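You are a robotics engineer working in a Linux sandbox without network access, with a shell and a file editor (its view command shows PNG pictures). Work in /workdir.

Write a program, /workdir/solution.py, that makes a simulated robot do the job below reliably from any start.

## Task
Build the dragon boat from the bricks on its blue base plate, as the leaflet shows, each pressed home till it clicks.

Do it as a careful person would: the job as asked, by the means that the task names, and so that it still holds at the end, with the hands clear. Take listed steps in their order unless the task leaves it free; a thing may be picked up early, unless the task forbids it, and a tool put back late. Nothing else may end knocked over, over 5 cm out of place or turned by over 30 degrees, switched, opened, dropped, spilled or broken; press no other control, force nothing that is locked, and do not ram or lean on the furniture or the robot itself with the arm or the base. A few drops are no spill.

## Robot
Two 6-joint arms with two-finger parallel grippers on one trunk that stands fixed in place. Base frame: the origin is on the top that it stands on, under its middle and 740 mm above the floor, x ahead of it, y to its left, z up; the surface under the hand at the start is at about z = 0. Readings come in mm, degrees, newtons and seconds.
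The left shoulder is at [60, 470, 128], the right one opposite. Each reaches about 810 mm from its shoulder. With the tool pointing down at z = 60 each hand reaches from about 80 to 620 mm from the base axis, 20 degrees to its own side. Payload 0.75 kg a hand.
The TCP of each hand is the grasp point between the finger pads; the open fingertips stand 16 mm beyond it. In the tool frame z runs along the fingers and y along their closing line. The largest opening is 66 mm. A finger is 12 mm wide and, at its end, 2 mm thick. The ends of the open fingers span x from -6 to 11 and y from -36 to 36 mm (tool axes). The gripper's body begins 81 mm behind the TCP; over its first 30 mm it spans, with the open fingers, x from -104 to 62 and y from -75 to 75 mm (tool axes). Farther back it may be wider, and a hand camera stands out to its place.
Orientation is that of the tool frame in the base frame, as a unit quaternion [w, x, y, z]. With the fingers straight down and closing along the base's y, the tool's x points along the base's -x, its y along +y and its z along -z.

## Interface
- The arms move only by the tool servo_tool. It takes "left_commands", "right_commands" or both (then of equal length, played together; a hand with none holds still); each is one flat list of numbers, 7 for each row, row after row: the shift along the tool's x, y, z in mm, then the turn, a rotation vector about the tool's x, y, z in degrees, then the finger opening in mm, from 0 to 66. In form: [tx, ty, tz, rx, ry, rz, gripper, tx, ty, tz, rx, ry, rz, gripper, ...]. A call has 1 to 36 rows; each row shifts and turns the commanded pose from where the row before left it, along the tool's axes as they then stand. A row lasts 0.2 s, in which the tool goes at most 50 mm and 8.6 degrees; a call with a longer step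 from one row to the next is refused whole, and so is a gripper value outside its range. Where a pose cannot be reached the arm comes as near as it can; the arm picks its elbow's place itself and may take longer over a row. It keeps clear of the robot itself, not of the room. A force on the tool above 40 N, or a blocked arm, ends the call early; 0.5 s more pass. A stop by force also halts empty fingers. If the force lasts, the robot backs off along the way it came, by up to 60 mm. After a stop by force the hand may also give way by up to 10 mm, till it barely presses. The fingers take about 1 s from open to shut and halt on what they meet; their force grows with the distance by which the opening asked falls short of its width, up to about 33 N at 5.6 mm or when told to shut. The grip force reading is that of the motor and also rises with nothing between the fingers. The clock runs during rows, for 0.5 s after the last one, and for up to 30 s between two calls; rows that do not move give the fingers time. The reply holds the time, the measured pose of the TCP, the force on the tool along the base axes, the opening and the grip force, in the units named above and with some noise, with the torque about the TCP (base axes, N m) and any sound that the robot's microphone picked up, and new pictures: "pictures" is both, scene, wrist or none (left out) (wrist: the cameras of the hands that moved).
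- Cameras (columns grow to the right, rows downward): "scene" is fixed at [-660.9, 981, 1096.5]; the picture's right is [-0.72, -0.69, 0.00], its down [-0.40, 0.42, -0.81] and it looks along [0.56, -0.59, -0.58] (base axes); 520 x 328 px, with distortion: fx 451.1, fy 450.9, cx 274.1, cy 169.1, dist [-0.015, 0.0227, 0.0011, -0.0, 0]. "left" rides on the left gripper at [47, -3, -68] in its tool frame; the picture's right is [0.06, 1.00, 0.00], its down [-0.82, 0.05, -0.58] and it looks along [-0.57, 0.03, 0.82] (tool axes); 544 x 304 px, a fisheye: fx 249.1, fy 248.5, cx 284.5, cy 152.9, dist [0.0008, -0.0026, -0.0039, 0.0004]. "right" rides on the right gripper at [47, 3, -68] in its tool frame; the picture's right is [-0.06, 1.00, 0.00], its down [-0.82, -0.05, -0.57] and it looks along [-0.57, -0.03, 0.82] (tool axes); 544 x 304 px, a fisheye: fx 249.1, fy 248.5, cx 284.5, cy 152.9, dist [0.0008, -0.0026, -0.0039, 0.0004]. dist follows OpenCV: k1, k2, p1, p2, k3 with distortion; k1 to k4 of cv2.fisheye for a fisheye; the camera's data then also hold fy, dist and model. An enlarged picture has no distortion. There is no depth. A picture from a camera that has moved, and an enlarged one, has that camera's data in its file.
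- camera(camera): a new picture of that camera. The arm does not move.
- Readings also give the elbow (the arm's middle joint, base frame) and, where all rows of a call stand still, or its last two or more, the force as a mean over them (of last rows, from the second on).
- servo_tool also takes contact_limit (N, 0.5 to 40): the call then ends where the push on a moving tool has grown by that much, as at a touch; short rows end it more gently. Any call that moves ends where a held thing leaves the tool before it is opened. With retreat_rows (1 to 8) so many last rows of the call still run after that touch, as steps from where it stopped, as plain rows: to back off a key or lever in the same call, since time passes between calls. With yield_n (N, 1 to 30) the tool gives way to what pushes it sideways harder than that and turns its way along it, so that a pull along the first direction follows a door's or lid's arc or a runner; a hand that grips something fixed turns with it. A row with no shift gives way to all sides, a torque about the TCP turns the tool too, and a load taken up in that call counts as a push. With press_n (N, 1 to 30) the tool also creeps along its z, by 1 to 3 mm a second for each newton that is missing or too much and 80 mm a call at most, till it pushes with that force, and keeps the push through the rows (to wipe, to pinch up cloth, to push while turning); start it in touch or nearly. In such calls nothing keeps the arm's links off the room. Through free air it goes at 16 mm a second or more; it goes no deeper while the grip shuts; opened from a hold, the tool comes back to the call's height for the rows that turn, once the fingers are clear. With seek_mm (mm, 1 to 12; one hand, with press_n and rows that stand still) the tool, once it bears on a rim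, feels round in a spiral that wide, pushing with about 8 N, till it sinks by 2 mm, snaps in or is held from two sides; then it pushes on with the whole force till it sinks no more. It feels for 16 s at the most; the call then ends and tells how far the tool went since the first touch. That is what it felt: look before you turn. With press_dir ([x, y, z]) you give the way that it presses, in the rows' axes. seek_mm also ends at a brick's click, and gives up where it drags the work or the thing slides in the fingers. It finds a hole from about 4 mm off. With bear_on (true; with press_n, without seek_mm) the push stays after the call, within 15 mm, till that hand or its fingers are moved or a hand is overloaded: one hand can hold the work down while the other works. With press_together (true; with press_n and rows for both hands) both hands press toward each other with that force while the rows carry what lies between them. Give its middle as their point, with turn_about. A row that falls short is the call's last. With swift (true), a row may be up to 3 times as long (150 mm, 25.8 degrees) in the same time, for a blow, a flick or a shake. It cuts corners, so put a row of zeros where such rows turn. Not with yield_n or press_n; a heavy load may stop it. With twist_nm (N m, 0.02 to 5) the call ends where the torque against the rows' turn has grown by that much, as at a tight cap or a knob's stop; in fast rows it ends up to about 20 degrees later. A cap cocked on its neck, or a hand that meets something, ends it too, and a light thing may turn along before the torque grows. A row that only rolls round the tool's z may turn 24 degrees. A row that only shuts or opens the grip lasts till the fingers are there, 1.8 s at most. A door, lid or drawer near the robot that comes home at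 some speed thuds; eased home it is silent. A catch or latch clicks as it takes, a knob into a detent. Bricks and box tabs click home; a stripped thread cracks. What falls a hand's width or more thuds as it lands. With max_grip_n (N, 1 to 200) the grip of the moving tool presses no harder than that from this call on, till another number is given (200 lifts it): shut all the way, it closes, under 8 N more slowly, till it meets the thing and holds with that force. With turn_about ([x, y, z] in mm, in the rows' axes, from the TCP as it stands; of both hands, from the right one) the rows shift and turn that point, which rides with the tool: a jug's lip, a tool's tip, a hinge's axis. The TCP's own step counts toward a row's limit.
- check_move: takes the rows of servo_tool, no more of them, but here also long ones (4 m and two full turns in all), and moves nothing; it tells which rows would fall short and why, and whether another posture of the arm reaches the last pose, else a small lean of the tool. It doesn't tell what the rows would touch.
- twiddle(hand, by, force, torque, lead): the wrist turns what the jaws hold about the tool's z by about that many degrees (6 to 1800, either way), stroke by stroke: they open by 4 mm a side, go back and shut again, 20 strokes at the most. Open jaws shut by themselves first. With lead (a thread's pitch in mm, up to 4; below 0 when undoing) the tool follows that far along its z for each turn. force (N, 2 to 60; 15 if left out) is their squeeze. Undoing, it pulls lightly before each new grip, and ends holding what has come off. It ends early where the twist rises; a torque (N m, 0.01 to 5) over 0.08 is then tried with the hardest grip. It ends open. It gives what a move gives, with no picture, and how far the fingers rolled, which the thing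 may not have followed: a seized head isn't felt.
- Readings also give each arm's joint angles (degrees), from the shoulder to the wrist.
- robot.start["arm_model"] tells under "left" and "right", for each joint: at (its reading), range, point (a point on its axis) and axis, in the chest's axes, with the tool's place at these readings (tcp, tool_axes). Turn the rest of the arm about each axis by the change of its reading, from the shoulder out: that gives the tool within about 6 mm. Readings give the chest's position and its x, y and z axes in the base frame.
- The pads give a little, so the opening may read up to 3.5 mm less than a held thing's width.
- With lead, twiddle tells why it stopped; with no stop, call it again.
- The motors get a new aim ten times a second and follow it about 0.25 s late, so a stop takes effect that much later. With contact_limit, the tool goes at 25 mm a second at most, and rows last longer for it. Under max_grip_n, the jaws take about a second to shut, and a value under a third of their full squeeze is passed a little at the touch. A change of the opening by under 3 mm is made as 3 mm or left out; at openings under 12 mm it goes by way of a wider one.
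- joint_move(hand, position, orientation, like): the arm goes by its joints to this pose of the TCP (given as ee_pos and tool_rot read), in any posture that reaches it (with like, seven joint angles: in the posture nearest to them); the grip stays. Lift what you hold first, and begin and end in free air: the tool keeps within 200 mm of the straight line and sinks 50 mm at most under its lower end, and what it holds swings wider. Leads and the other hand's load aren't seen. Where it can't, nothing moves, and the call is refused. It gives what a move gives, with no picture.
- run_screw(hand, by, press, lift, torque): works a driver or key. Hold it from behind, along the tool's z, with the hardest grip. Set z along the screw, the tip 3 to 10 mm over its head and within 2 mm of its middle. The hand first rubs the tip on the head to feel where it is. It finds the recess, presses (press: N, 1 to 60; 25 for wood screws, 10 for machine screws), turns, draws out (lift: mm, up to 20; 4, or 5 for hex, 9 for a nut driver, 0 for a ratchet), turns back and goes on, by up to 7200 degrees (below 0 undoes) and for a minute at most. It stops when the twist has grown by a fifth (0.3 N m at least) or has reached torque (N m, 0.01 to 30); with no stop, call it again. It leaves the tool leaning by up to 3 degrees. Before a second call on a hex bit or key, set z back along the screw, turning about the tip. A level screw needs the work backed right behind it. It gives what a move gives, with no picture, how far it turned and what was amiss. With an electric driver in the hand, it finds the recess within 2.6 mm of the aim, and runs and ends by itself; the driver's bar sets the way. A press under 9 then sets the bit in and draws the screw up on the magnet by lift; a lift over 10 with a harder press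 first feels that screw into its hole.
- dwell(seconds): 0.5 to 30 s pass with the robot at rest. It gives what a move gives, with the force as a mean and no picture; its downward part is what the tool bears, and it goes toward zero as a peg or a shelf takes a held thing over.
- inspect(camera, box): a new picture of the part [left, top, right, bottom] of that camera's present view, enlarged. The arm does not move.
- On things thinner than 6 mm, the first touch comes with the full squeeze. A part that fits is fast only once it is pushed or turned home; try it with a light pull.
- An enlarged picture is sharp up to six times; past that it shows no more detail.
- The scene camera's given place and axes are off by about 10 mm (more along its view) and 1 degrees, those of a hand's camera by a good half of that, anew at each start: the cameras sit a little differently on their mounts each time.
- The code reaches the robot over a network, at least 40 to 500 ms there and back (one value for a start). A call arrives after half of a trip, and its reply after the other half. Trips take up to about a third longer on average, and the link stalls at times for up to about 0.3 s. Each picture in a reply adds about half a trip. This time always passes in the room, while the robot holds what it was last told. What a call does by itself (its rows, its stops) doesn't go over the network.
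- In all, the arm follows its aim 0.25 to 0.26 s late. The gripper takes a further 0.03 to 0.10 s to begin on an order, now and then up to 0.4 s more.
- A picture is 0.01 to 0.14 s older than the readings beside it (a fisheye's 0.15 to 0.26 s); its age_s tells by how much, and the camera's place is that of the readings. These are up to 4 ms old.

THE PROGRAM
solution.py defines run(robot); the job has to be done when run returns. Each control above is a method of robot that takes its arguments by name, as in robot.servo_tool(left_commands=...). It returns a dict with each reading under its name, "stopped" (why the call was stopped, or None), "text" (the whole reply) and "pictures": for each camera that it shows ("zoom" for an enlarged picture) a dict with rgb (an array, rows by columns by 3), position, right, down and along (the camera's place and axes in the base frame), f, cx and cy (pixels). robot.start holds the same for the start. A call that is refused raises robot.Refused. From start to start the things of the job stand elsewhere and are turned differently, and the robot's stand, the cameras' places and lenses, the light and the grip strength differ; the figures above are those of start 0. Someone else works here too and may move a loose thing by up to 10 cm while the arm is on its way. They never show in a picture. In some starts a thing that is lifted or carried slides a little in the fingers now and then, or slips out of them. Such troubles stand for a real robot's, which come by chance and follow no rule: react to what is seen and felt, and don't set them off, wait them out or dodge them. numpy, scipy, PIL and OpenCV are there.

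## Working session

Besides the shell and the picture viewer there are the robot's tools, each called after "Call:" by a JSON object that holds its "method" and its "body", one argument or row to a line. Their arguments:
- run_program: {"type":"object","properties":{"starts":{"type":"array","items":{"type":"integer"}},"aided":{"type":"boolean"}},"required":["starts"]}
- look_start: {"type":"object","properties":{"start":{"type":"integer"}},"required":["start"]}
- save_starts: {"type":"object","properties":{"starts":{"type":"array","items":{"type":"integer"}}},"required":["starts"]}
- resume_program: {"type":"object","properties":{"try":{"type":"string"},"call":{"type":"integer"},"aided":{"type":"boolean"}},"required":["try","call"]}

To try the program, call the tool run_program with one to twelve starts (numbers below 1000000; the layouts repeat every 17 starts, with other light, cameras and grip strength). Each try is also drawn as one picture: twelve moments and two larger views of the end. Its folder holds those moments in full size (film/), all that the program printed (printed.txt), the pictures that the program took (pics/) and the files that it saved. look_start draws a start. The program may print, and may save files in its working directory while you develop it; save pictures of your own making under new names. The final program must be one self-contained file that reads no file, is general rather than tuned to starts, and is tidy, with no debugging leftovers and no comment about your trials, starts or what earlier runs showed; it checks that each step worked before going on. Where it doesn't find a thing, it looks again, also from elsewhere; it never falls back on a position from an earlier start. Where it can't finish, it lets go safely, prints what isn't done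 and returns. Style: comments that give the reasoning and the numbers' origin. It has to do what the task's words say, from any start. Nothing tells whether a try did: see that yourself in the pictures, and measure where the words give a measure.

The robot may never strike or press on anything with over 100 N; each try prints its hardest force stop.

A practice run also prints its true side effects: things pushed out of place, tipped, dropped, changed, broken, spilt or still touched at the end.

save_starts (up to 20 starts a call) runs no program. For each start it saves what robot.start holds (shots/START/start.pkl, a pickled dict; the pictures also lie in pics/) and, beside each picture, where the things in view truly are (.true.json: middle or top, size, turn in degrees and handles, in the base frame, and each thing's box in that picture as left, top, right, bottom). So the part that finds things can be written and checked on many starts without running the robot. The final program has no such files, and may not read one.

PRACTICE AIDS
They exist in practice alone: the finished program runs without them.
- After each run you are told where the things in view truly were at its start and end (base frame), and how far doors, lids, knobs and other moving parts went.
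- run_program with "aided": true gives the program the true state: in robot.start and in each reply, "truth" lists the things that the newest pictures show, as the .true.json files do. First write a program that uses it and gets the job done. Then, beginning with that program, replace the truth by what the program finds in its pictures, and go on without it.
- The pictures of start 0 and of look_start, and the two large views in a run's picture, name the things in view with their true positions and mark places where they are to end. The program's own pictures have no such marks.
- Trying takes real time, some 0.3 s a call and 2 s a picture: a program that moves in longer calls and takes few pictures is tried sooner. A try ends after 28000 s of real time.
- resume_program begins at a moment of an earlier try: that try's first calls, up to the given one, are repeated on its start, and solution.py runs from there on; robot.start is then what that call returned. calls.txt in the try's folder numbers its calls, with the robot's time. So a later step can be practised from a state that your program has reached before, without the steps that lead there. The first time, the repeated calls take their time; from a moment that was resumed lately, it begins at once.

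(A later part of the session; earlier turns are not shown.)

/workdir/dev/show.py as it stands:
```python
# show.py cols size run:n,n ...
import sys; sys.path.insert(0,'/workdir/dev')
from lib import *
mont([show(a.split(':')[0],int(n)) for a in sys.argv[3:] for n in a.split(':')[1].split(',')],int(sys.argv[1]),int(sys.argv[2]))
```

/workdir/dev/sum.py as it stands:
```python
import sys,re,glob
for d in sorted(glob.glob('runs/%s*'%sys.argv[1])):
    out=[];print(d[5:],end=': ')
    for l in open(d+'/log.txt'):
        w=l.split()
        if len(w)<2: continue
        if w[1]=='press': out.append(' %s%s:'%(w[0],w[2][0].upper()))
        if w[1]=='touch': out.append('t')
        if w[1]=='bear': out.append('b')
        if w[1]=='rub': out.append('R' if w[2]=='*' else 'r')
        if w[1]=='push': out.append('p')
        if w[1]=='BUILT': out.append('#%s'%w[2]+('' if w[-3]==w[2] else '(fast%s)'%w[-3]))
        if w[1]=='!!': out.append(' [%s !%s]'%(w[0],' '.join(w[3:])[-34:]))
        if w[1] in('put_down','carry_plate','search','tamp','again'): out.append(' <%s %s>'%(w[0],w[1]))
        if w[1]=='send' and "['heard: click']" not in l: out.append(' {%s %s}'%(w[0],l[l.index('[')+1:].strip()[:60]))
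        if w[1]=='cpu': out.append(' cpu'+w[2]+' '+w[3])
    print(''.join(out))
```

Call:
{"method": "run_program", "body": {
  "starts": [24,28,33,18,21,25,26,29]
}}

```text
start 24: the program ran to its end; ended at 657 s after 298 calls; force stops 0; side effects: none; picture: runs/021_start24/film.png
truly, at the start (base frame, mm): blue base plate middle [221.0, -2.0, 14.0], turned 90.0 degrees; red two-by-four brick middle [314.0, 196.0, 21.0], turned 88.0 degrees; red two-by-two brick middle [310.0, -222.0, 21.0], turned 41.0 degrees; red two-by-four brick middle [157.0, 183.0, 20.0], turned 174.0 degrees; yellow two-by-four brick middle [386.0, -182.0, 21.0], turned 35.0 degrees; yellow two-by-four brick middle [347.0, 47.0, 21.0], turned -13.0 degrees; yellow two-by-four brick middle [317.0, -303.0, 21.0], turned 129.0 degrees; brown two-by-six building plate middle [179.0, -205.0, 14.0], turned 126.0 degrees; brown two-by-six building plate middle [374.0, -89.0, 14.0], turned 90.0 degrees; white two-by-two brick middle [248.0, 206.0, 21.0], turned 30.0 degrees; white two-by-two brick middle [441.0, 185.0, 21.0], turned 72.0 degrees; green two-by-two brick middle [459.0, 132.0, 21.0], turned 78.0 degrees; green two-by-two brick middle [197.0, 240.0, 21.0], turned 2.0 degrees; beige round brick middle [371.0, 151.0, 21.0], turned 91.0 degrees; beige round brick middle [442.0, -9.0, 21.0], turned 92.0 degrees; green two-by-two sloped brick middle [374.0, 347.0, 21.0], turned -138.0 degrees
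truly, at the end (base frame, mm): blue base plate middle [219.0, -1.0, 14.0], turned 90.0 degrees; red two-by-four brick middle [219.0, 47.0, 27.0], turned -90.0 degrees; red two-by-two brick middle [219.0, -1.0, 27.0], turned -90.0 degrees; red two-by-four brick middle [219.0, -49.0, 27.0], turned -90.0 degrees; yellow two-by-four brick middle [386.0, -182.0, 21.0], turned 35.0 degrees; yellow two-by-four brick middle [347.0, 47.0, 21.0], turned -13.0 degrees; yellow two-by-four brick middle [317.0, -303.0, 21.0], turned 129.0 degrees; brown two-by-six building plate middle [179.0, -205.0, 14.0], turned 126.0 degrees; brown two-by-six building plate middle [374.0, -89.0, 14.0], turned 90.0 degrees; white two-by-two brick middle [248.0, 206.0, 21.0], turned 30.0 degrees; white two-by-two brick middle [441.0, 185.0, 21.0], turned 72.0 degrees; green two-by-two brick middle [459.0, 132.0, 21.0], turned 78.0 degrees; green two-by-two brick middle [197.0, 240.0, 21.0], turned 2.0 degrees; beige round brick middle [371.0, 151.0, 21.0], turned 91.0 degrees; beige round brick middle [442.0, -9.0, 21.0], turned 92.0 degrees; green two-by-two sloped brick middle [374.0, 347.0, 21.0], turned -138.0 degrees
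Trying again: the boat is not where it was seen.
Trying again: the boat is not where it was seen.
Trying again: the boat is not where it was seen.
Trying again: the boat is not where it was seen.
Trying again: the boat is not where it was seen.
Trying again: the boat is not where it was seen.
Trying again: the boat is not where it was seen.
Not finished: stopped for development.
Still to be put on: red 2x4 brick, yellow 2x4 brick, yellow 2x4 brick, yellow 2x4 brick, brown 2x6 plate, brown 2x6 plate, green 2x2 brick, white 2x2 brick, white 2x2 brick, green 2x2 brick, green 2x2 slope, beige round brick, beige round brick, green 2x2 brick, orange 1x2 brick, red 2x3 brick, green 2x3 slope, orange 1x2 brick.

start 28: the program ran to its end; ended at 741 s after 307 calls; force stops 0; side effects: none; picture: runs/021_start28/film.png
truly, at the start (base frame, mm): blue base plate middle [159.0, 148.0, 14.0], turned 172.0 degrees; red two-by-four brick middle [314.0, 96.0, 21.0], turned 89.0 degrees; red two-by-two brick middle [455.0, -239.0, 21.0], turned 23.0 degrees; red two-by-four brick middle [316.0, 257.0, 21.0], turned 177.0 degrees; yellow two-by-four brick middle [365.0, -313.0, 21.0], turned -143.0 degrees; yellow two-by-four brick middle [385.0, -37.0, 21.0], turned -35.0 degrees; yellow two-by-four brick middle [328.0, -421.0, 21.0], turned 13.0 degrees; brown two-by-six building plate middle [200.0, -80.0, 14.0], turned -83.0 degrees; brown two-by-six building plate middle [426.0, -115.0, 14.0], turned 8.0 degrees; white two-by-two brick middle [393.0, 247.0, 21.0], turned -118.0 degrees; white two-by-two brick middle [363.0, 72.0, 21.0], turned 81.0 degrees; green two-by-two brick middle [312.0, -71.0, 21.0], turned 95.0 degrees; green two-by-two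 brick middle [207.0, 246.0, 21.0], turned -116.0 degrees; beige round brick middle [454.0, -35.0, 21.0], turned -11.0 degrees; beige round brick middle [440.0, 79.0, 21.0], turned 148.0 degrees; green two-by-two sloped brick middle [441.0, 147.0, 21.0], turned -169.0 degrees
truly, at the end (base frame, mm): blue base plate middle [197.0, -2.0, 14.0], turned 89.0 degrees; red two-by-four brick middle [196.0, -50.0, 27.0], turned -91.0 degrees; red two-by-two brick middle [197.0, -2.0, 27.0], turned 179.0 degrees; red two-by-four brick middle [198.0, 46.0, 27.0], turned -91.0 degrees; yellow two-by-four brick middle [365.0, -313.0, 21.0], turned -143.0 degrees; yellow two-by-four brick middle [385.0, -37.0, 21.0], turned -35.0 degrees; yellow two-by-four brick middle [328.0, -421.0, 21.0], turned 13.0 degrees; brown two-by-six building plate middle [399.0, 18.0, 14.0], turned -1.0 degrees; brown two-by-six building plate middle [426.0, -115.0, 14.0], turned 8.0 degrees; white two-by-two brick middle [393.0, 247.0, 21.0], turned -118.0 degrees; white two-by-two brick middle [363.0, 72.0, 21.0], turned 81.0 degrees; green two-by-two brick middle [312.0, -71.0, 21.0], turned 95.0 degrees; green two-by-two brick middle [207.0, 246.0, 21.0], turned -116.0 degrees; beige round brick middle [454.0, -35.0, 21.0], turned -11.0 degrees; beige round brick middle [440.0, 79.0, 21.0], turned 148.0 degrees; green two-by-two sloped brick middle [441.0, 147.0, 21.0], turned -169.0 degrees
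Trying again: the boat is not where it was seen.
Trying again: the boat is not where it was seen.
Trying again: the boat is not where it was seen.
Trying again: the boat is not where it was seen.
Trying again: the boat is not where it was seen.
Trying again: the boat is not where it was seen.
Trying again: the boat is not where it was seen.
Not finished: stopped for development.
Still to be put on: red 2x4 brick, yellow 2x4 brick, yellow 2x4 brick, yellow 2x4 brick, brown 2x6 plate, brown 2x6 plate, green 2x2 brick, white 2x2 brick, white 2x2 brick, green 2x2 brick, green 2x2 slope, beige round brick, beige round brick, green 2x2 brick, orange 1x2 brick, red 2x3 brick, green 2x3 slope, orange 1x2 brick.

start 33: the program ran to its end; ended at 160 s after 50 calls; force stops 0; side effects: none; picture: runs/021_start33/film.png
truly, at the start (base frame, mm): blue base plate middle [159.0, -115.0, 14.0], turned -98.0 degrees; red two-by-four brick middle [340.0, 128.0, 21.0], turned -173.0 degrees; red two-by-two brick middle [422.0, -27.0, 21.0], turned -73.0 degrees; red two-by-four brick middle [222.0, 116.0, 21.0], turned 62.0 degrees; yellow two-by-four brick middle [438.0, -164.0, 21.0], turned 56.0 degrees; yellow two-by-four brick middle [371.0, 26.0, 21.0], turned -91.0 degrees; yellow two-by-four brick middle [378.0, -326.0, 21.0], turned -173.0 degrees; brown two-by-six building plate middle [172.0, -309.0, 14.0], turned 34.0 degrees; brown two-by-six building plate middle [374.0, -139.0, 14.0], turned 90.0 degrees; white two-by-two brick middle [223.0, 308.0, 21.0], turned -48.0 degrees; white two-by-two brick middle [410.0, 158.0, 21.0], turned 119.0 degrees; green two-by-two brick middle [316.0, -5.0, 21.0], turned 91.0 degrees; green two-by-two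 brick middle [151.0, 213.0, 18.0], turned 120.0 degrees; beige round brick middle [319.0, -70.0, 21.0], turned 38.0 degrees; beige round brick middle [427.0, 93.0, 21.0], turned 23.0 degrees; green two-by-two sloped brick middle [152.0, 136.0, 18.0], turned 118.0 degrees
truly, at the end (base frame, mm): blue base plate middle [159.0, -115.0, 14.0], turned -98.0 degrees; red two-by-four brick middle [340.0, 128.0, 21.0], turned -173.0 degrees; red two-by-two brick middle [422.0, -27.0, 21.0], turned -73.0 degrees; red two-by-four brick middle [222.0, 116.0, 21.0], turned 62.0 degrees; yellow two-by-four brick middle [438.0, -164.0, 21.0], turned 56.0 degrees; yellow two-by-four brick middle [371.0, 26.0, 21.0], turned -91.0 degrees; yellow two-by-four brick middle [378.0, -326.0, 21.0], turned -173.0 degrees; brown two-by-six building plate middle [172.0, -309.0, 14.0], turned 34.0 degrees; brown two-by-six building plate middle [374.0, -139.0, 14.0], turned 90.0 degrees; white two-by-two brick middle [223.0, 308.0, 21.0], turned -48.0 degrees; white two-by-two brick middle [410.0, 158.0, 21.0], turned 119.0 degrees; green two-by-two brick middle [316.0, -5.0, 21.0], turned 91.0 degrees; green two-by-two brick middle [151.0, 213.0, 18.0], turned 120.0 degrees; beige round brick middle [319.0, -70.0, 21.0], turned 38.0 degrees; beige round brick middle [427.0, 93.0, 21.0], turned 23.0 degrees; green two-by-two sloped brick middle [152.0, 136.0, 18.0], turned 118.0 degrees
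Not finished: the base plate does not show well enough to calibrate the arms.
Still to be put on: red 2x4 brick, red 2x2 brick, red 2x4 brick, yellow 2x4 brick, yellow 2x4 brick, yellow 2x4 brick, brown 2x6 plate, brown 2x6 plate, green 2x2 brick, white 2x2 brick, white 2x2 brick, green 2x2 brick, green 2x2 slope, beige round brick, beige round brick, green 2x2 brick, orange 1x2 brick, red 2x3 brick, green 2x3 slope, orange 1x2 brick.

start 18: the program ran to its end; ended at 1266 s after 542 calls; force stops 0; side effects: none; picture: runs/021_start18/film.png
truly, at the start (base frame, mm): blue base plate middle [157.0, 25.0, 14.0], turned 103.0 degrees; red two-by-four brick middle [288.0, 222.0, 21.0], turned 110.0 degrees; red two-by-two brick middle [394.0, -89.0, 21.0], turned -158.0 degrees; red two-by-four brick middle [190.0, 346.0, 21.0], turned -156.0 degrees; yellow two-by-four brick middle [317.0, -162.0, 21.0], turned -87.0 degrees; yellow two-by-four brick middle [371.0, 76.0, 21.0], turned -91.0 degrees; yellow two-by-four brick middle [209.0, -153.0, 21.0], turned -96.0 degrees; brown two-by-six building plate middle [150.0, -214.0, 11.0], turned -80.0 degrees; brown two-by-six building plate middle [451.0, -30.0, 14.0], turned 87.0 degrees; white two-by-two brick middle [147.0, 205.0, 17.0], turned -143.0 degrees; white two-by-two brick middle [348.0, 209.0, 21.0], turned -50.0 degrees; green two-by-two brick middle [434.0, 181.0, 21.0], turned 99.0 degrees; green two-by-two brick middle [307.0, 322.0, 21.0], turned 5.0 degrees; beige round brick middle [371.0, 151.0, 21.0], turned 91.0 degrees; beige round brick middle [442.0, 79.0, 21.0], turned -155.0 degrees; green two-by-two sloped brick middle [356.0, 320.0, 21.0], turned -83.0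 degrees
truly, at the end (base frame, mm): blue base plate middle [204.0, 2.0, 14.0], turned 90.0 degrees; red two-by-four brick middle [204.0, -46.0, 27.0], turned -90.0 degrees; red two-by-two brick middle [204.0, 2.0, 27.0], turned -180.0 degrees; red two-by-four brick middle [204.0, 50.0, 27.0], turned -90.0 degrees; yellow two-by-four brick middle [204.0, -62.0, 46.0], turned 90.0 degrees; yellow two-by-four brick middle [204.0, 66.0, 46.0], turned 90.0 degrees; yellow two-by-four brick middle [204.0, 2.0, 46.0], turned 90.0 degrees; brown two-by-six building plate middle [204.0, 34.0, 59.0], turned -180.0 degrees; brown two-by-six building plate middle [204.0, -14.0, 59.0], turned 0.0 degrees; white two-by-two brick middle [147.0, 205.0, 17.0], turned -143.0 degrees; white two-by-two brick middle [348.0, 209.0, 21.0], turned -50.0 degrees; green two-by-two brick middle [434.0, 181.0, 21.0], turned 99.0 degrees; green two-by-two brick middle [307.0, 322.0, 21.0], turned 5.0 degrees; beige round brick middle [371.0, 151.0, 21.0], turned 91.0 degrees; beige round brick middle [442.0, 79.0, 21.0], turned -156.0 degrees; green two-by-two sloped brick middle [356.0, 320.0, 21.0], turned -83.0 degrees
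Trying again: the red 2x2 brick has slid in the fingers.
Trying again: the boat is not where it was seen.
Trying again: the boat is not where it was seen.
Trying again: the boat is not where it was seen.
Trying again: the boat is not where it was seen.
Trying again: the boat is not where it was seen.
Trying again: the boat is not where it was seen.
Not finished: stopped for development.
Still to be put on: brown 2x6 plate, green 2x2 brick, white 2x2 brick, white 2x2 brick, green 2x2 brick, green 2x2 slope, beige round brick, beige round brick, green 2x2 brick, orange 1x2 brick, red 2x3 brick, green 2x3 slope, orange 1x2 brick.

start 21: the program ran to its end; ended at 1485 s after 717 calls; force stops 0; side effects: none; picture: runs/021_start21/film.png
truly, at the start (base frame, mm): blue base plate middle [154.0, -22.0, 13.0], turned -101.0 degrees; red two-by-four brick middle [314.0, 146.0, 21.0], turned 89.0 degrees; red two-by-two brick middle [312.0, -89.0, 21.0], turned -134.0 degrees; red two-by-four brick middle [227.0, 141.0, 21.0], turned -12.0 degrees; yellow two-by-four brick middle [315.0, -271.0, 21.0], turned 87.0 degrees; yellow two-by-four brick middle [448.0, -193.0, 21.0], turned 104.0 degrees; yellow two-by-four brick middle [303.0, -350.0, 21.0], turned -149.0 degrees; brown two-by-six building plate middle [187.0, -349.0, 14.0], turned 11.0 degrees; brown two-by-six building plate middle [374.0, -139.0, 14.0], turned 90.0 degrees; white two-by-two brick middle [345.0, 303.0, 21.0], turned 155.0 degrees; white two-by-two brick middle [392.0, -58.0, 21.0], turned 95.0 degrees; green two-by-two brick middle [354.0, 51.0, 21.0], turned -88.0 degrees; green two-by-two brick middle [222.0, 237.0, 21.0], turned -51.0 degrees; beige round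 brick middle [305.0, -163.0, 21.0], turned 154.0 degrees; beige round brick middle [452.0, -122.0, 21.0], turned -87.0 degrees; green two-by-two sloped brick middle [430.0, 209.0, 21.0], turned 27.0 degrees
truly, at the end (base frame, mm): blue base plate middle [197.0, -13.0, 14.0], turned -90.0 degrees; red two-by-four brick middle [196.0, 35.0, 27.0], turned -90.0 degrees; red two-by-two brick middle [197.0, -13.0, 27.0], turned -89.0 degrees; red two-by-four brick middle [197.0, -61.0, 27.0], turned 91.0 degrees; yellow two-by-four brick middle [197.0, -13.0, 46.0], turned -89.0 degrees; yellow two-by-four brick middle [197.0, -77.0, 46.0], turned -89.0 degrees; yellow two-by-four brick middle [196.0, 51.0, 46.0], turned -90.0 degrees; brown two-by-six building plate middle [197.0, 19.0, 59.0], turned -180.0 degrees; brown two-by-six building plate middle [346.0, -210.0, 14.0], turned 90.0 degrees; white two-by-two brick middle [345.0, 304.0, 21.0], turned 155.0 degrees; white two-by-two brick middle [392.0, -57.0, 21.0], turned 95.0 degrees; green two-by-two brick middle [354.0, 52.0, 21.0], turned -88.0 degrees; green two-by-two brick middle [222.0, 238.0, 21.0], turned -51.0 degrees; beige round brick middle [305.0, -162.0, 21.0], turned 154.0 degrees; beige round brick middle [452.0, -121.0, 21.0], turned -87.0 degrees; green two-by-two sloped brick middle [430.0, 210.0, 21.0], turned 27.0 degrees
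Trying again: the boat is not where it was seen.
Trying again: the boat is not where it was seen.
Trying again: the boat is not where it was seen.
Trying again: the boat is not where it was seen.
Trying again: the boat is not where it was seen.
Trying again: the boat is not where it was seen.
Trying again: the boat is not where it was seen.
Not finished: stopped for development.
Still to be put on: brown 2x6 plate, brown 2x6 plate, green 2x2 brick, white 2x2 brick, white 2x2 brick, green 2x2 brick, green 2x2 slope, beige round brick, beige round brick, green 2x2 brick, orange 1x2 brick, red 2x3 brick, green 2x3 slope, orange 1x2 brick.

start 25: the program ran to its end; ended at 669 s after 302 calls; force stops 0; side effects: none; picture: runs/021_start25/film.png
truly, at the start (base frame, mm): blue base plate middle [186.0, 27.0, 14.0], turned 117.0 degrees; red two-by-four brick middle [371.0, 151.0, 21.0], turned 92.0 degrees; red two-by-two brick middle [338.0, -150.0, 21.0], turned -79.0 degrees; red two-by-four brick middle [222.0, 185.0, 21.0], turned 7.0 degrees; yellow two-by-four brick middle [428.0, -155.0, 21.0], turned 173.0 degrees; yellow two-by-four brick middle [433.0, -54.0, 21.0], turned 144.0 degrees; yellow two-by-four brick middle [406.0, -227.0, 21.0], turned -11.0 degrees; brown two-by-six building plate middle [190.0, -140.0, 14.0], turned -15.0 degrees; brown two-by-six building plate middle [367.0, -71.0, 14.0], turned 90.0 degrees; white two-by-two brick middle [179.0, 354.0, 21.0], turned -168.0 degrees; white two-by-two brick middle [361.0, 74.0, 21.0], turned -170.0 degrees; green two-by-two brick middle [318.0, -21.0, 21.0], turned 4.0 degrees; green two-by-two brick middle [240.0, 317.0, 21.0], turned 170.0 degrees; beige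 round brick middle [440.0, 135.0, 21.0], turned -55.0 degrees; beige round brick middle [366.0, 21.0, 21.0], turned 91.0 degrees; green two-by-two sloped brick middle [326.0, 347.0, 21.0], turned -160.0 degrees
truly, at the end (base frame, mm): blue base plate middle [195.0, 11.0, 14.0], turned 91.0 degrees; red two-by-four brick middle [195.0, -37.0, 27.0], turned -89.0 degrees; red two-by-two brick middle [194.0, 11.0, 27.0], turned 1.0 degrees; red two-by-four brick middle [194.0, 59.0, 27.0], turned -89.0 degrees; yellow two-by-four brick middle [428.0, -155.0, 21.0], turned 173.0 degrees; yellow two-by-four brick middle [433.0, -54.0, 21.0], turned 144.0 degrees; yellow two-by-four brick middle [406.0, -227.0, 21.0], turned -11.0 degrees; brown two-by-six building plate middle [190.0, -139.0, 14.0], turned -15.0 degrees; brown two-by-six building plate middle [367.0, -71.0, 14.0], turned 90.0 degrees; white two-by-two brick middle [179.0, 355.0, 21.0], turned -168.0 degrees; white two-by-two brick middle [361.0, 74.0, 21.0], turned -170.0 degrees; green two-by-two brick middle [318.0, -21.0, 21.0], turned 4.0 degrees; green two-by-two brick middle [240.0, 317.0, 21.0], turned 170.0 degrees; beige round brick middle [440.0, 135.0, 21.0], turned -55.0 degrees; beige round brick middle [366.0, 21.0, 21.0], turned 91.0 degrees; green two-by-two sloped brick middle [326.0, 347.0, 21.0], turned -160.0 degrees
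Trying again: the boat is not where it was seen.
Trying again: the boat is not where it was seen.
Trying again: the boat is not where it was seen.
Trying again: the boat is not where it was seen.
Trying again: the boat is not where it was seen.
Trying again: the boat is not where it was seen.
Trying again: the boat is not where it was seen.
Not finished: stopped for development.
Still to be put on: red 2x4 brick, yellow 2x4 brick, yellow 2x4 brick, yellow 2x4 brick, brown 2x6 plate, brown 2x6 plate, green 2x2 brick, white 2x2 brick, white 2x2 brick, green 2x2 brick, green 2x2 slope, beige round brick, beige round brick, green 2x2 brick, orange 1x2 brick, red 2x3 brick, green 2x3 slope, orange 1x2 brick.

start 26: the program ran to its end; ended at 902 s after 411 calls; force stops 0; side effects: none; picture: runs/021_start26/film.png
truly, at the start (base frame, mm): blue base plate middle [161.0, -12.0, 14.0], turned -66.0 degrees; red two-by-four brick middle [314.0, 196.0, 21.0], turned 88.0 degrees; red two-by-two brick middle [298.0, -9.0, 21.0], turned 120.0 degrees; red two-by-four brick middle [298.0, 282.0, 21.0], turned -51.0 degrees; yellow two-by-four brick middle [377.0, -220.0, 21.0], turned -87.0 degrees; yellow two-by-four brick middle [371.0, 76.0, 21.0], turned -91.0 degrees; yellow two-by-four brick middle [274.0, -242.0, 21.0], turned 177.0 degrees; brown two-by-six building plate middle [149.0, -208.0, 13.0], turned 173.0 degrees; brown two-by-six building plate middle [374.0, -89.0, 14.0], turned 90.0 degrees; white two-by-two brick middle [347.0, 369.0, 21.0], turned -162.0 degrees; white two-by-two brick middle [364.0, 167.0, 21.0], turned 107.0 degrees; green two-by-two brick middle [445.0, -84.0, 21.0], turned -143.0 degrees; green two-by-two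 brick middle [149.0, 240.0, 17.0], turned 132.0 degrees; beige round brick middle [442.0, 40.0, 21.0], turned -98.0 degrees; beige round brick middle [287.0, 46.0, 21.0], turned -165.0 degrees; green two-by-two sloped brick middle [170.0, 299.0, 21.0], turned -11.0 degrees
truly, at the end (base frame, mm): blue base plate middle [200.0, 0.0, 14.0], turned -90.0 degrees; red two-by-four brick middle [200.0, -48.0, 27.0], turned -90.0 degrees; red two-by-two brick middle [200.0, 0.0, 27.0], turned -90.0 degrees; red two-by-four brick middle [200.0, 48.0, 27.0], turned 90.0 degrees; yellow two-by-four brick middle [200.0, -64.0, 46.0], turned 90.0 degrees; yellow two-by-four brick middle [200.0, 64.0, 46.0], turned 90.0 degrees; yellow two-by-four brick middle [200.0, 0.0, 46.0], turned -90.0 degrees; brown two-by-six building plate middle [149.0, -208.0, 13.0], turned 173.0 degrees; brown two-by-six building plate middle [200.0, 32.0, 59.0], turned 0.0 degrees; white two-by-two brick middle [347.0, 369.0, 21.0], turned -162.0 degrees; white two-by-two brick middle [364.0, 167.0, 21.0], turned 107.0 degrees; green two-by-two brick middle [445.0, -84.0, 21.0], turned -143.0 degrees; green two-by-two brick middle [149.0, 240.0, 17.0], turned 132.0 degrees; beige round brick middle [442.0, 40.0, 21.0], turned -98.0 degrees; beige round brick middle [287.0, 46.0, 21.0], turned -165.0 degrees; green two-by-two sloped brick middle [170.0, 299.0, 21.0], turned -11.0 degrees
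Trying again: the boat is not where it was seen.
Trying again: the boat is not where it was seen.
Trying again: the boat is not where it was seen.
Trying again: the boat is not where it was seen.
Trying again: the boat is not where it was seen.
Trying again: the boat is not where it was seen.
Trying again: the boat is not where it was seen.
Not finished: stopped for development.
Still to be put on: brown 2x6 plate, brown 2x6 plate, green 2x2 brick, white 2x2 brick, white 2x2 brick, green 2x2 brick, green 2x2 slope, beige round brick, beige round brick, green 2x2 brick, orange 1x2 brick, red 2x3 brick, green 2x3 slope, orange 1x2 brick.

start 29: the program ran to its end; ended at 546 s after 260 calls; force stops 0; side effects: none; picture: runs/021_start29/film.png
truly, at the start (base frame, mm): blue base plate middle [204.0, 7.0, 14.0], turned 88.0 degrees; red two-by-four brick middle [426.0, 140.0, 21.0], turned -133.0 degrees; red two-by-two brick middle [421.0, -30.0, 21.0], turned -99.0 degrees; red two-by-four brick middle [236.0, 164.0, 21.0], turned 92.0 degrees; yellow two-by-four brick middle [319.0, -185.0, 21.0], turned 92.0 degrees; yellow two-by-four brick middle [421.0, 27.0, 21.0], turned -165.0 degrees; yellow two-by-four brick middle [245.0, -196.0, 21.0], turned -174.0 degrees; brown two-by-six building plate middle [160.0, -238.0, 14.0], turned 60.0 degrees; brown two-by-six building plate middle [354.0, -86.0, 14.0], turned 88.0 degrees; white two-by-two brick middle [325.0, 319.0, 21.0], turned 170.0 degrees; white two-by-two brick middle [364.0, 216.0, 21.0], turned 87.0 degrees; green two-by-two brick middle [300.0, 50.0, 21.0], turned 89.0 degrees; green two-by-two brick middle [183.0, 188.0, 21.0], turned 134.0 degrees; beige round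 brick middle [306.0, 177.0, 21.0], turned 112.0 degrees; beige round brick middle [438.0, -103.0, 21.0], turned 60.0 degrees; green two-by-two sloped brick middle [433.0, 267.0, 21.0], turned 153.0 degrees
truly, at the end (base frame, mm): blue base plate middle [203.0, 11.0, 14.0], turned 88.0 degrees; red two-by-four brick middle [201.0, -37.0, 27.0], turned 88.0 degrees; red two-by-two brick middle [203.0, 11.0, 27.0], turned -92.0 degrees; red two-by-four brick middle [204.0, 59.0, 27.0], turned -92.0 degrees; yellow two-by-four brick middle [319.0, -185.0, 21.0], turned 92.0 degrees; yellow two-by-four brick middle [421.0, 27.0, 21.0], turned -165.0 degrees; yellow two-by-four brick middle [245.0, -196.0, 21.0], turned -174.0 degrees; brown two-by-six building plate middle [160.0, -238.0, 14.0], turned 60.0 degrees; brown two-by-six building plate middle [354.0, -86.0, 14.0], turned 88.0 degrees; white two-by-two brick middle [325.0, 319.0, 21.0], turned 170.0 degrees; white two-by-two brick middle [364.0, 216.0, 21.0], turned 87.0 degrees; green two-by-two brick middle [300.0, 50.0, 21.0], turned 89.0 degrees; green two-by-two brick middle [183.0, 188.0, 21.0], turned 134.0 degrees; beige round brick middle [306.0, 177.0, 21.0], turned 112.0 degrees; beige round brick middle [438.0, -103.0, 21.0], turned 60.0 degrees; green two-by-two sloped brick middle [433.0, 267.0, 21.0], turned 153.0 degrees
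Trying again: the boat is not where it was seen.
Trying again: the boat is not where it was seen.
Trying again: the boat is not where it was seen.
Trying again: the boat is not where it was seen.
Trying again: the boat is not where it was seen.
Trying again: the boat is not where it was seen.
Trying again: the boat is not where it was seen.
Not finished: stopped for development.
Still to be put on: red 2x4 brick, yellow 2x4 brick, yellow 2x4 brick, yellow 2x4 brick, brown 2x6 plate, brown 2x6 plate, green 2x2 brick, white 2x2 brick, white 2x2 brick, green 2x2 brick, green 2x2 slope, beige round brick, beige round brick, green 2x2 brick, orange 1x2 brick, red 2x3 brick, green 2x3 slope, orange 1x2 brick.
```

```bash
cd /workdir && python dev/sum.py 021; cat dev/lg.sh
```

```text
021_start18:  <110 put_down> <117 carry_plate> 166L:tRrpp#1 194R: [209 ! 2x2 brick has slid in the fingers] <214 put_down> 242L:tRp [259 !the boat is not where it was seen]#2 279L:tRrrrRrrrrpp#3 326L:tRp#4 355R:tRrrrrppp#5 398R:tRrrp#6 431R:tRrRrbRrp [454 !the boat is not where it was seen] [461 !the boat is not where it was seen] [468 !the boat is not where it was seen]#7 <496 put_down> 514R:tRrp [529 !the boat is not where it was seen] [536 !the boat is not where it was seen] cpu38 t1266
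021_start21:  <84 carry_plate> 150L:tRrrpp#1 183R:tbRrRrrrp#2 234L:tRrrrrpp [258 !the boat is not where it was seen]#3 279R:tbRRrrrrpp#4 331R:tbRrRrrrrbRrrrrRrrrrRrrrpppp#5 411R:tRrrrrRrrppptbRrRrrrrbRrrrRRrrrrRrrrrp#6 <501 put_down> 519R:tbRrrrrRrrrrbRrrrrRrrrrRrrrrRrrrrtRrrrrRrrrrbRrrrrRrrrrRrrrrRrrrrtbRRrrrbRrrrrRrrrrRrrrrRrrrrtRrrrrp [680 !the boat is not where it was seen] [686 !the boat is not where it was seen] [692 !the boat is not where it was seen] [698 !the boat is not where it was seen] [705 !the boat is not where it was seen] [711 !the boat is not where it was seen] cpu36 t1485
021_start24:  <89 again> <91 again> <94 again> <128 put_down> 150L:tRpp#1 181R:tRrrrp [211 !the boat is not where it was seen]#2 237L:tRrrrpp [260 !the boat is not where it was seen] [267 !the boat is not where it was seen] [274 !the boat is not where it was seen] [280 !the boat is not where it was seen] [287 !the boat is not where it was seen] [293 !the boat is not where it was seen] cpu32 t657
021_start25:  <80 carry_plate> 119L:tRrpp#1 145R:tbRrrRrrbRrrrrRrrrrRrrrrRrrrrtbRrrRrbRrrrrRrrrrRrrrrRrp#2 235L:tRrrrpp [258 !the boat is not where it was seen] [265 !the boat is not where it was seen] [272 !the boat is not where it was seen] [278 !the boat is not where it was seen] [284 !the boat is not where it was seen] [290 !the boat is not where it was seen] [296 !the boat is not where it was seen] cpu22 t669
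021_start26:  <84 carry_plate> 129L:tRrpp#1 165L:tbRrp#2 199L:tRppp#3 234L:tRrp#4 262R:tRrppp#5 298R:tRrrp#6 344R:tRrp [358 !the boat is not where it was seen] [365 !the boat is not where it was seen] [372 !the boat is not where it was seen] [381 !the boat is not where it was seen] [388 !the boat is not where it was seen] [397 !the boat is not where it was seen] [404 !the boat is not where it was seen] cpu24 t902
021_start28:  <87 put_down> <111 put_down> <119 carry_plate> 157L:tRpp#1 198R:tbRrrp [229 !the boat is not where it was seen]#2 247L:tbRrpp [268 !the boat is not where it was seen] [275 !the boat is not where it was seen] [281 !the boat is not where it was seen] [288 !the boat is not where it was seen] [295 !the boat is not where it was seen] [302 !the boat is not where it was seen] cpu31 t740
021_start29:  <82 again> 92L:tRrRrrrrpp#1 143R:tRrrp [169 !the boat is not where it was seen]#2 192L:tRrrrRrrrrpp [221 !the boat is not where it was seen] [228 !the boat is not where it was seen] [234 !the boat is not where it was seen] [241 !the boat is not where it was seen] [248 !the boat is not where it was seen] [255 !the boat is not where it was seen] cpu20 t546
021_start33:  [49 ! well enough to calibrate the arms] cpu5 t160
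#!/bin/bash
# lg.sh RUN [from] [to]: compact log
sed -E "s/\{'press_n': ([0-9]+), 'seek_mm': ([0-9.]+)\}/seek/; s/'the (left|right) tool went since the first touch: /went/; s/, 'stopped in row [0-9]+ \((left|right) hand\): (.{14})[^']*'/ STOP \2/; s/ +/ /g; s/\[ /[/g" /workdir/runs/$1/log.txt | awk -v a=${2:-0} -v b=${3:-99999} '$1>=a && $1<=b'
```

```bash
cd /workdir && tail -60 runs/021_start29/log.txt | cut -c1-200
```

```text
 103    rub   [-1.3 -0.2] -> [-0.1  0.1  3.6 -0. ] lead [ 0.3  0.9 -0.4]
 104    rub   [-1.3 -0.2] -> [-1.3 -0.3  3.8 -0.1] lead [ 0.4  0.7 -0.5]
 105    rub   [0.8 0.6] -> [-1.4 -0.3  3.6  0.1] lead [ 0.3 -0.3 -0.2]
 106    rub   [0.9 0.5] -> [-1.3 -0.3  3.6 -0. ] lead [ 0.3 -0.6  0.1]
 107     rel [0.  0.1 3.3 0.5 0.8 0. ] hand [-0.5  0.  -1.1  0.1 -0.1] q 0.91 0.93 plate [207.2   5.4   9.3 -92. ]
 108    push 14 F [-0.4, 0.6, 20.2] [ 0.3  0.2  3.5 -0.1] fast 0 t264
 109    send servo_tool t266 ['heard: click']
 109    push 20 F [0.3, 0.9, 22.1] [ 0.6  0.3  0.6 -0.1] fast 1 t266
 113   BUILT 1 [ 0.   0.1  0.2  0.4 -0.1  0. ] fast 1 t272 0.90
 113 take right red 2x2 brick [424.8 -34.3   6.1] up [0. 0. 1.] yaw -100 tilt 1 rel -0
 143     held [-0.8  0.4 -1.   0.2 -0.2] q 0.88 g 30.5
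 143 press right red 2x2 brick
 147     rel [ 1.6  1.3 32.6  0.4 -0.1 -0.1] hand [-0.8  0.4 -1.   0.2  0. ] q 0.91 0.98 plate [207.8   6.1   9.4 -92.1]
 150     rel [ 1.6  0.2 27.7 -0.  -0.1  0.1] hand [-0.9  0.5 -1.   0.2  0.1] q 0.91 0.98 plate [207.4   6.2   9.2 -92.1]
 155     rel [ 0.2 -0.7  8.  -0.   0.1  0. ] hand [-0.9  0.5 -1.1  0.3  0.1] q 0.93 0.98 plate [207.8   6.6   9.1 -92. ]
 158     rel [ 1.5 -0.7  7.  -0.  -0.2  0. ] hand [-0.9  0.5 -1.1  0.3  0.2] q 0.93 0.97 plate [207.8   6.9   9.2 -92. ]
 159    touch F [-1.8, -3.1, 2.9]
 160     rel [ 0.7 -0.7  4.2 -0.1  0.   0.1] hand [-0.8  0.5 -1.   0.3  0.3] q 0.94 0.97 plate [207.7   6.7   9.2 -92. ]
 161    rub * [-1.4  1.4] -> [ 2.4  0.2  4.  -0.2] lead [-0.4 -0.4  0.2]
 162    rub   [-2.9 -0.2] -> [-0.3  0.2  3.8 -0.1] lead [-0.  -0.4 -0.2]
 163    rub   [ 0.7 -0.4] -> [0.2 0.1 2.8 0. ] lead [ 0.   0.4 -0.1]
 164    send servo_tool t360 ['heard: click']
 164    push 14 F [-1.2, -4.8, 16.8] [ 0.3  0.  -0.3  0.1] fast 2 t360
 169   !! press_home the boat is not where it was seen
 173 find_boat [207.5   7.7   9.   -0.1   0.  -92.1]
 175   BUILT 2 [ 0.   0.   0.1 -0.   0.2  0.2] fast 2 t379 0.96
 175 take left red 2x4 brick [429.  137.3   7.6] up [ 0. -0.  1.] yaw 47 tilt -0 rel -0
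 192     held [ 0.4 -0.1 -0.1 -0.2  0.2] q 0.86 g 30.5
 192 press left red 2x4 brick
 196     rel [-0.6  2.5 26.5  0.7  0.6  0.3] hand [ 0.6 -0.1 -0.1 -0.1  0.2] q 0.88 0.97 plate [207.4   7.5   9.4 -92.1]
 200     rel [ 1.7 -0.5 27.9  0.1  0.2  0.1] hand [ 0.6 -0.1 -0.2 -0.   0.2] q 0.87 0.96 plate [207.5   7.5   9.6 -92.1]
 203     rel [2.5 0.1 5.3 0.3 0.  0.1] hand [ 0.6 -0.1 -0.2 -0.   0.2] q 0.89 0.93 plate [207.9   7.6   9.5 -92.1]
 204    touch F [-0.1, -1.5, 1.4]
 205     rel [ 2.7 -0.3  4.2  0.2 -0.1  0.2] hand [ 0.6 -0.1 -0.2 -0.1  0.2] q 0.90 0.93 plate [207.6   7.6   9.6 -92.1]
 206    rub * [-3.6  0.5] -> [-1.   0.5  4.6 -0. ] lead [0.2 0.2 0.1]
 207    rub   [ 1.5 -0.7] -> [0.6 0.6 4.2 0.1] lead [-0.1  0.1  0.2]
 208    rub   [-0.9 -1. ] -> [-0.8 -0.3  3.9 -0. ] lead [-0.  -0.1  0.1]
 209    rub   [1.3 0.5] -> [-0.2  0.   3.8  0.1] lead [ 0.1 -0.1 -0.1]
 210    rub * [-1.7 -0.1] -> [-1.4 -0.2  3.9  0.1] lead [0.2 0.  0.3]
 211    rub   [1.  0.4] -> [-1.5 -0.2  3.9  0. ] lead [ 0.2 -0.3  0.3]
 212    rub   [1.1 0.3] -> [-1.5 -0.2  3.9  0. ] lead [-0.1 -0.6  0.4]
 213    rub   [1.1 0.3] -> [ 1.1  0.2  3.7 -0.1] lead [ 0.  -0.3  0.2]
 214    rub   [-2.5 -0.3] -> [-0.5 -0.2  3.7 -0.1] lead [ 0.2  0.3 -0.3]
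 215     rel [ 0.   0.   3.5 -0.1  0.4  0. ] hand [ 0.5 -0.1 -0.2 -0.2  0.1] q 0.84 0.92 plate [206.9   7.8   9.5 -92.1]
 216    push 14 F [-0.8, 2.1, 20.3] [-0.1  0.5  3.3  0. ] fast 2 t455
 217    send servo_tool t458 ['heard: click']
 217    push 20 F [-1.9, 7.6, 21.9] [-0.2  0.3 -0.1 -0.1] fast 3 t458
 221   !! press_home the boat is not where it was seen
 226 find_boat [206.    8.4   9.3  -0.2   0.1 -92. ]
 228   !! step the boat is not where it was seen
 232 find_boat [206.    8.6   9.1  -0.2   0.1 -92. ]
 234   !! step the boat is not where it was seen
 238 find_boat [206.    8.6   9.1  -0.2   0.1 -92. ]
 241   !! step the boat is not where it was seen
 245 find_boat [206.    8.5   9.   -0.2   0.1 -92. ]
 248   !! step the boat is not where it was seen
 252 find_boat [206.1   8.5   9.   -0.2   0.1 -92. ]
 255   !! step the boat is not where it was seen
 259 find_boat [206.2   8.5   9.1  -0.2   0.1 -92. ]
 260 cpu 20 t546
```

```bash
cd /workdir && python dev/show.py 3 544 021_start29:169,221,228,175 021_start26:358 021_start18:529; cat dev/src/30_vision.py
```

```text
# ---------------------------------------------------------------- pictures

def camera_pose(shot):
    u, _, vt = np.linalg.svd(np.stack([shot['right'], shot['down'], shot['along']], 1))
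    return pose(u @ vt, shot['position'])


class Picture:
    """An enlarged (pinhole) picture. `eye` is the camera's pose in the base frame."""

    def __init__(self, shot):
        self.rgb, self.f = shot['rgb'], shot['f']
        self.centre = np.array([shot['cx'], shot['cy']])
        self.eye = camera_pose(shot)
        # Channel 3 is the brightness. Edges are weighed against these levels, so that they are as
        # strong in the hand's shadow as in full light; the added floor keeps dark grain down.
        rgb = cv2.GaussianBlur(self.rgb.astype(np.float32), (0, 0), 0.6)
        self.levels = np.dstack([rgb + 40, rgb.sum(2) + 60])
        self.free = np.zeros(self.rgb.shape[:2], np.uint8)
        self.free[3:-3, 3:-3] = 1

    def project(self, points):
        """Pixels of points given in the camera's frame."""
        return points[..., :2] / np.maximum(points[..., 2:], 1e-3) * self.f + self.centre

    def pixels(self, points):
        """Pixels of points given in the base frame."""
        return self.project(apply(inverse(self.eye), points))

    def on_level(self, pixels, height):
        """Where the pixels' rays meet a level plane; very flat rays are cut short."""
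        rays = unit(np.c_[(np.asarray(pixels) - self.centre) / self.f, np.ones(len(pixels))] @ self.eye[:3, :3].T)
        return self.eye[:3, 3] + rays * (height - self.eye[2, 3]) / np.minimum(rays[:, 2:], -0.5)

    def cover(self, points):
        """Marks what a convex thing (points in the camera's frame) covers as not free."""
        hull = cv2.convexHull(np.clip(self.project(points), -9000, 9000).astype(np.int32))
        cv2.fillConvexPoly(self.free, hull, 0)
        cv2.polylines(self.free, [hull], True, 0, 7)

    def shows(self, points):
        return (self.sample(self.free, self.project(points), cv2.INTER_NEAREST) > 0) & (points[..., 2] > 10)

    @staticmethod
    def sample(image, pixels, how=cv2.INTER_LINEAR):
        shape, pixels = pixels.shape[:-1], pixels.reshape(-1, 2).astype(np.float32)
        count, width = len(pixels), 1024     # cv2.remap limits each side of its maps
        pixels = np.vstack([pixels, np.zeros((width - count % width, 2), np.float32)]).reshape(-1, width, 2)
        values = cv2.remap(image, pixels, None, how, borderMode=cv2.BORDER_REPLICATE).reshape(-1, *image.shape[2:])
        return values[:count].reshape(*shape, *image.shape[2:])


def visible_edges(picture, shape, T):
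    """Indices of the edge points that show when the shape is at T in the camera's frame."""
    eye = inverse(T)[:3, 3]
    index = np.flatnonzero(picture.shows(apply(T, shape.points)))
    rays = unit(eye - shape.points[index])
    a, b = shape.face_a[index], shape.face_b[index]
    facing_a, facing_b = (a * rays).sum(1), (b * rays).sum(1)
    rim = shape.bright[index].any(1)
    blunt = ((a * b).sum(1) > 0.95) & (np.minimum(facing_a, facing_b) > 0)
    index = index[np.where(rim, facing_a > 0.3, (np.maximum(facing_a, facing_b) > 0.1) & ~blunt)]
    return index[~shape.hides(shape.points[index], eye)]


def find_edges(picture, shape, T, index, reach):
    """Looks across each edge point, `reach` mm either way, for the edge in the picture.

    Returns the points in the camera's frame, the edges' normals in the picture, how far
    along them the edge was found (pixels) and how strong it is (0 to 1).
    """
    points = apply(T, shape.points[index])
    pixels = picture.project(points)

    def pixel_step(directions):
        return picture.project(points + 0.1 * directions[index] @ T[:3, :3].T) - pixels

    along = unit(pixel_step(shape.along))
    across = along[:, ::-1] * [1, -1]
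    side = np.sign((pixel_step(shape.bright) * across).sum(1)) * shape.bright[index].any(1)
    span = max(1.5, reach * picture.f / np.median(points[:, 2]))
    steps = np.arange(-int(2 * span) - 3, int(2 * span) + 4) / 2
    line = pixels[:, None] + steps[:, None] * across[:, None]
    profile = sum(picture.sample(picture.levels, line + k * along[:, None]) for k in (-1, 0, 1)) / 3
    slope = (profile[:, 4:] - profile[:, :-4]) / 2 / profile.mean(1, keepdims=True)
    steps = steps[2:-2]
    strength = np.where(side[:, None] != 0, slope[..., 3] * side[:, None], norm(slope[..., :3]) / 1.7)
    left, middle, right = strength[:, :-2], strength[:, 1:-1], strength[:, 2:]
    # Of several edges in reach, a strong and near one wins.
    merit = np.where((middle >= left) & (middle > right) & (middle > 0), middle, 0)
    merit = merit / (merit + 0.03) * np.exp(-0.7 * (steps[1:-1] / span) ** 2)
    rows, best = np.arange(len(index)), merit.argmax(1)
    l, m, r = left[rows, best], middle[rows, best], right[rows, best]
    offset = steps[1:-1][best] + np.clip(0.25 * (r - l) / (2 * m - l - r + 1e-9), -0.25, 0.25)
    return points, across, offset, np.where(merit[rows, best] > 0, m ** 2 / (m ** 2 + 0.012 ** 2), 0)


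def fit(picture, shape, T, spread, reaches=(2.5, 1.5, 1.0, 0.7, 0.5), prior=None):
    """Moves the shape from T (camera's frame) until its edges lie on those of the picture.

    `spread` says how far it may be from `prior` (T if none), in mm and degrees along its
    own axes. Returns the pose and the share of its visible edge points that found an edge.
    """
    prior = T if prior is None else prior
    stiffness = np.diag(1 / np.asarray(spread, float) ** 2)
    index = visible_edges(picture, shape, T)
    for number, reach in enumerate(reaches):
        if number == 2:
            index = visible_edges(picture, shape, T)
        if len(index) < 12:
            return T, 0.0
        points, across, offset, strength = find_edges(picture, shape, T, index, reach)
        # Rows: how far (mm, across the line of sight) each edge moves with the six-vector.
        pull = np.c_[across, -(across * points[:, :2]).sum(1) / points[:, 2]] @ T[:3, :3]
        rows = np.c_[pull, np.radians(np.cross(shape.points[index], pull))]
        gap = offset * points[:, 2] / picture.f
        step, off_prior = np.zeros(6), six(inverse(prior) @ T)
        for width in (reach, reach / 2, reach / 3, reach / 3):
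            # Neighbouring points err together, so each counts as good to 0.3 mm only.
            weight = strength / (1 + ((gap - rows @ step) / width) ** 2) ** 2 / 0.3 ** 2
            step = np.linalg.solve(rows.T @ (rows * weight[:, None]) + stiffness,
                                   rows.T @ (weight * gap) - stiffness @ off_prior)
        T = T @ nudge(step)
    near = np.abs(gap - rows @ step) < np.maximum(0.3, 0.7 * points[:, 2] / picture.f)
    return T, float(np.mean(strength * near))
```

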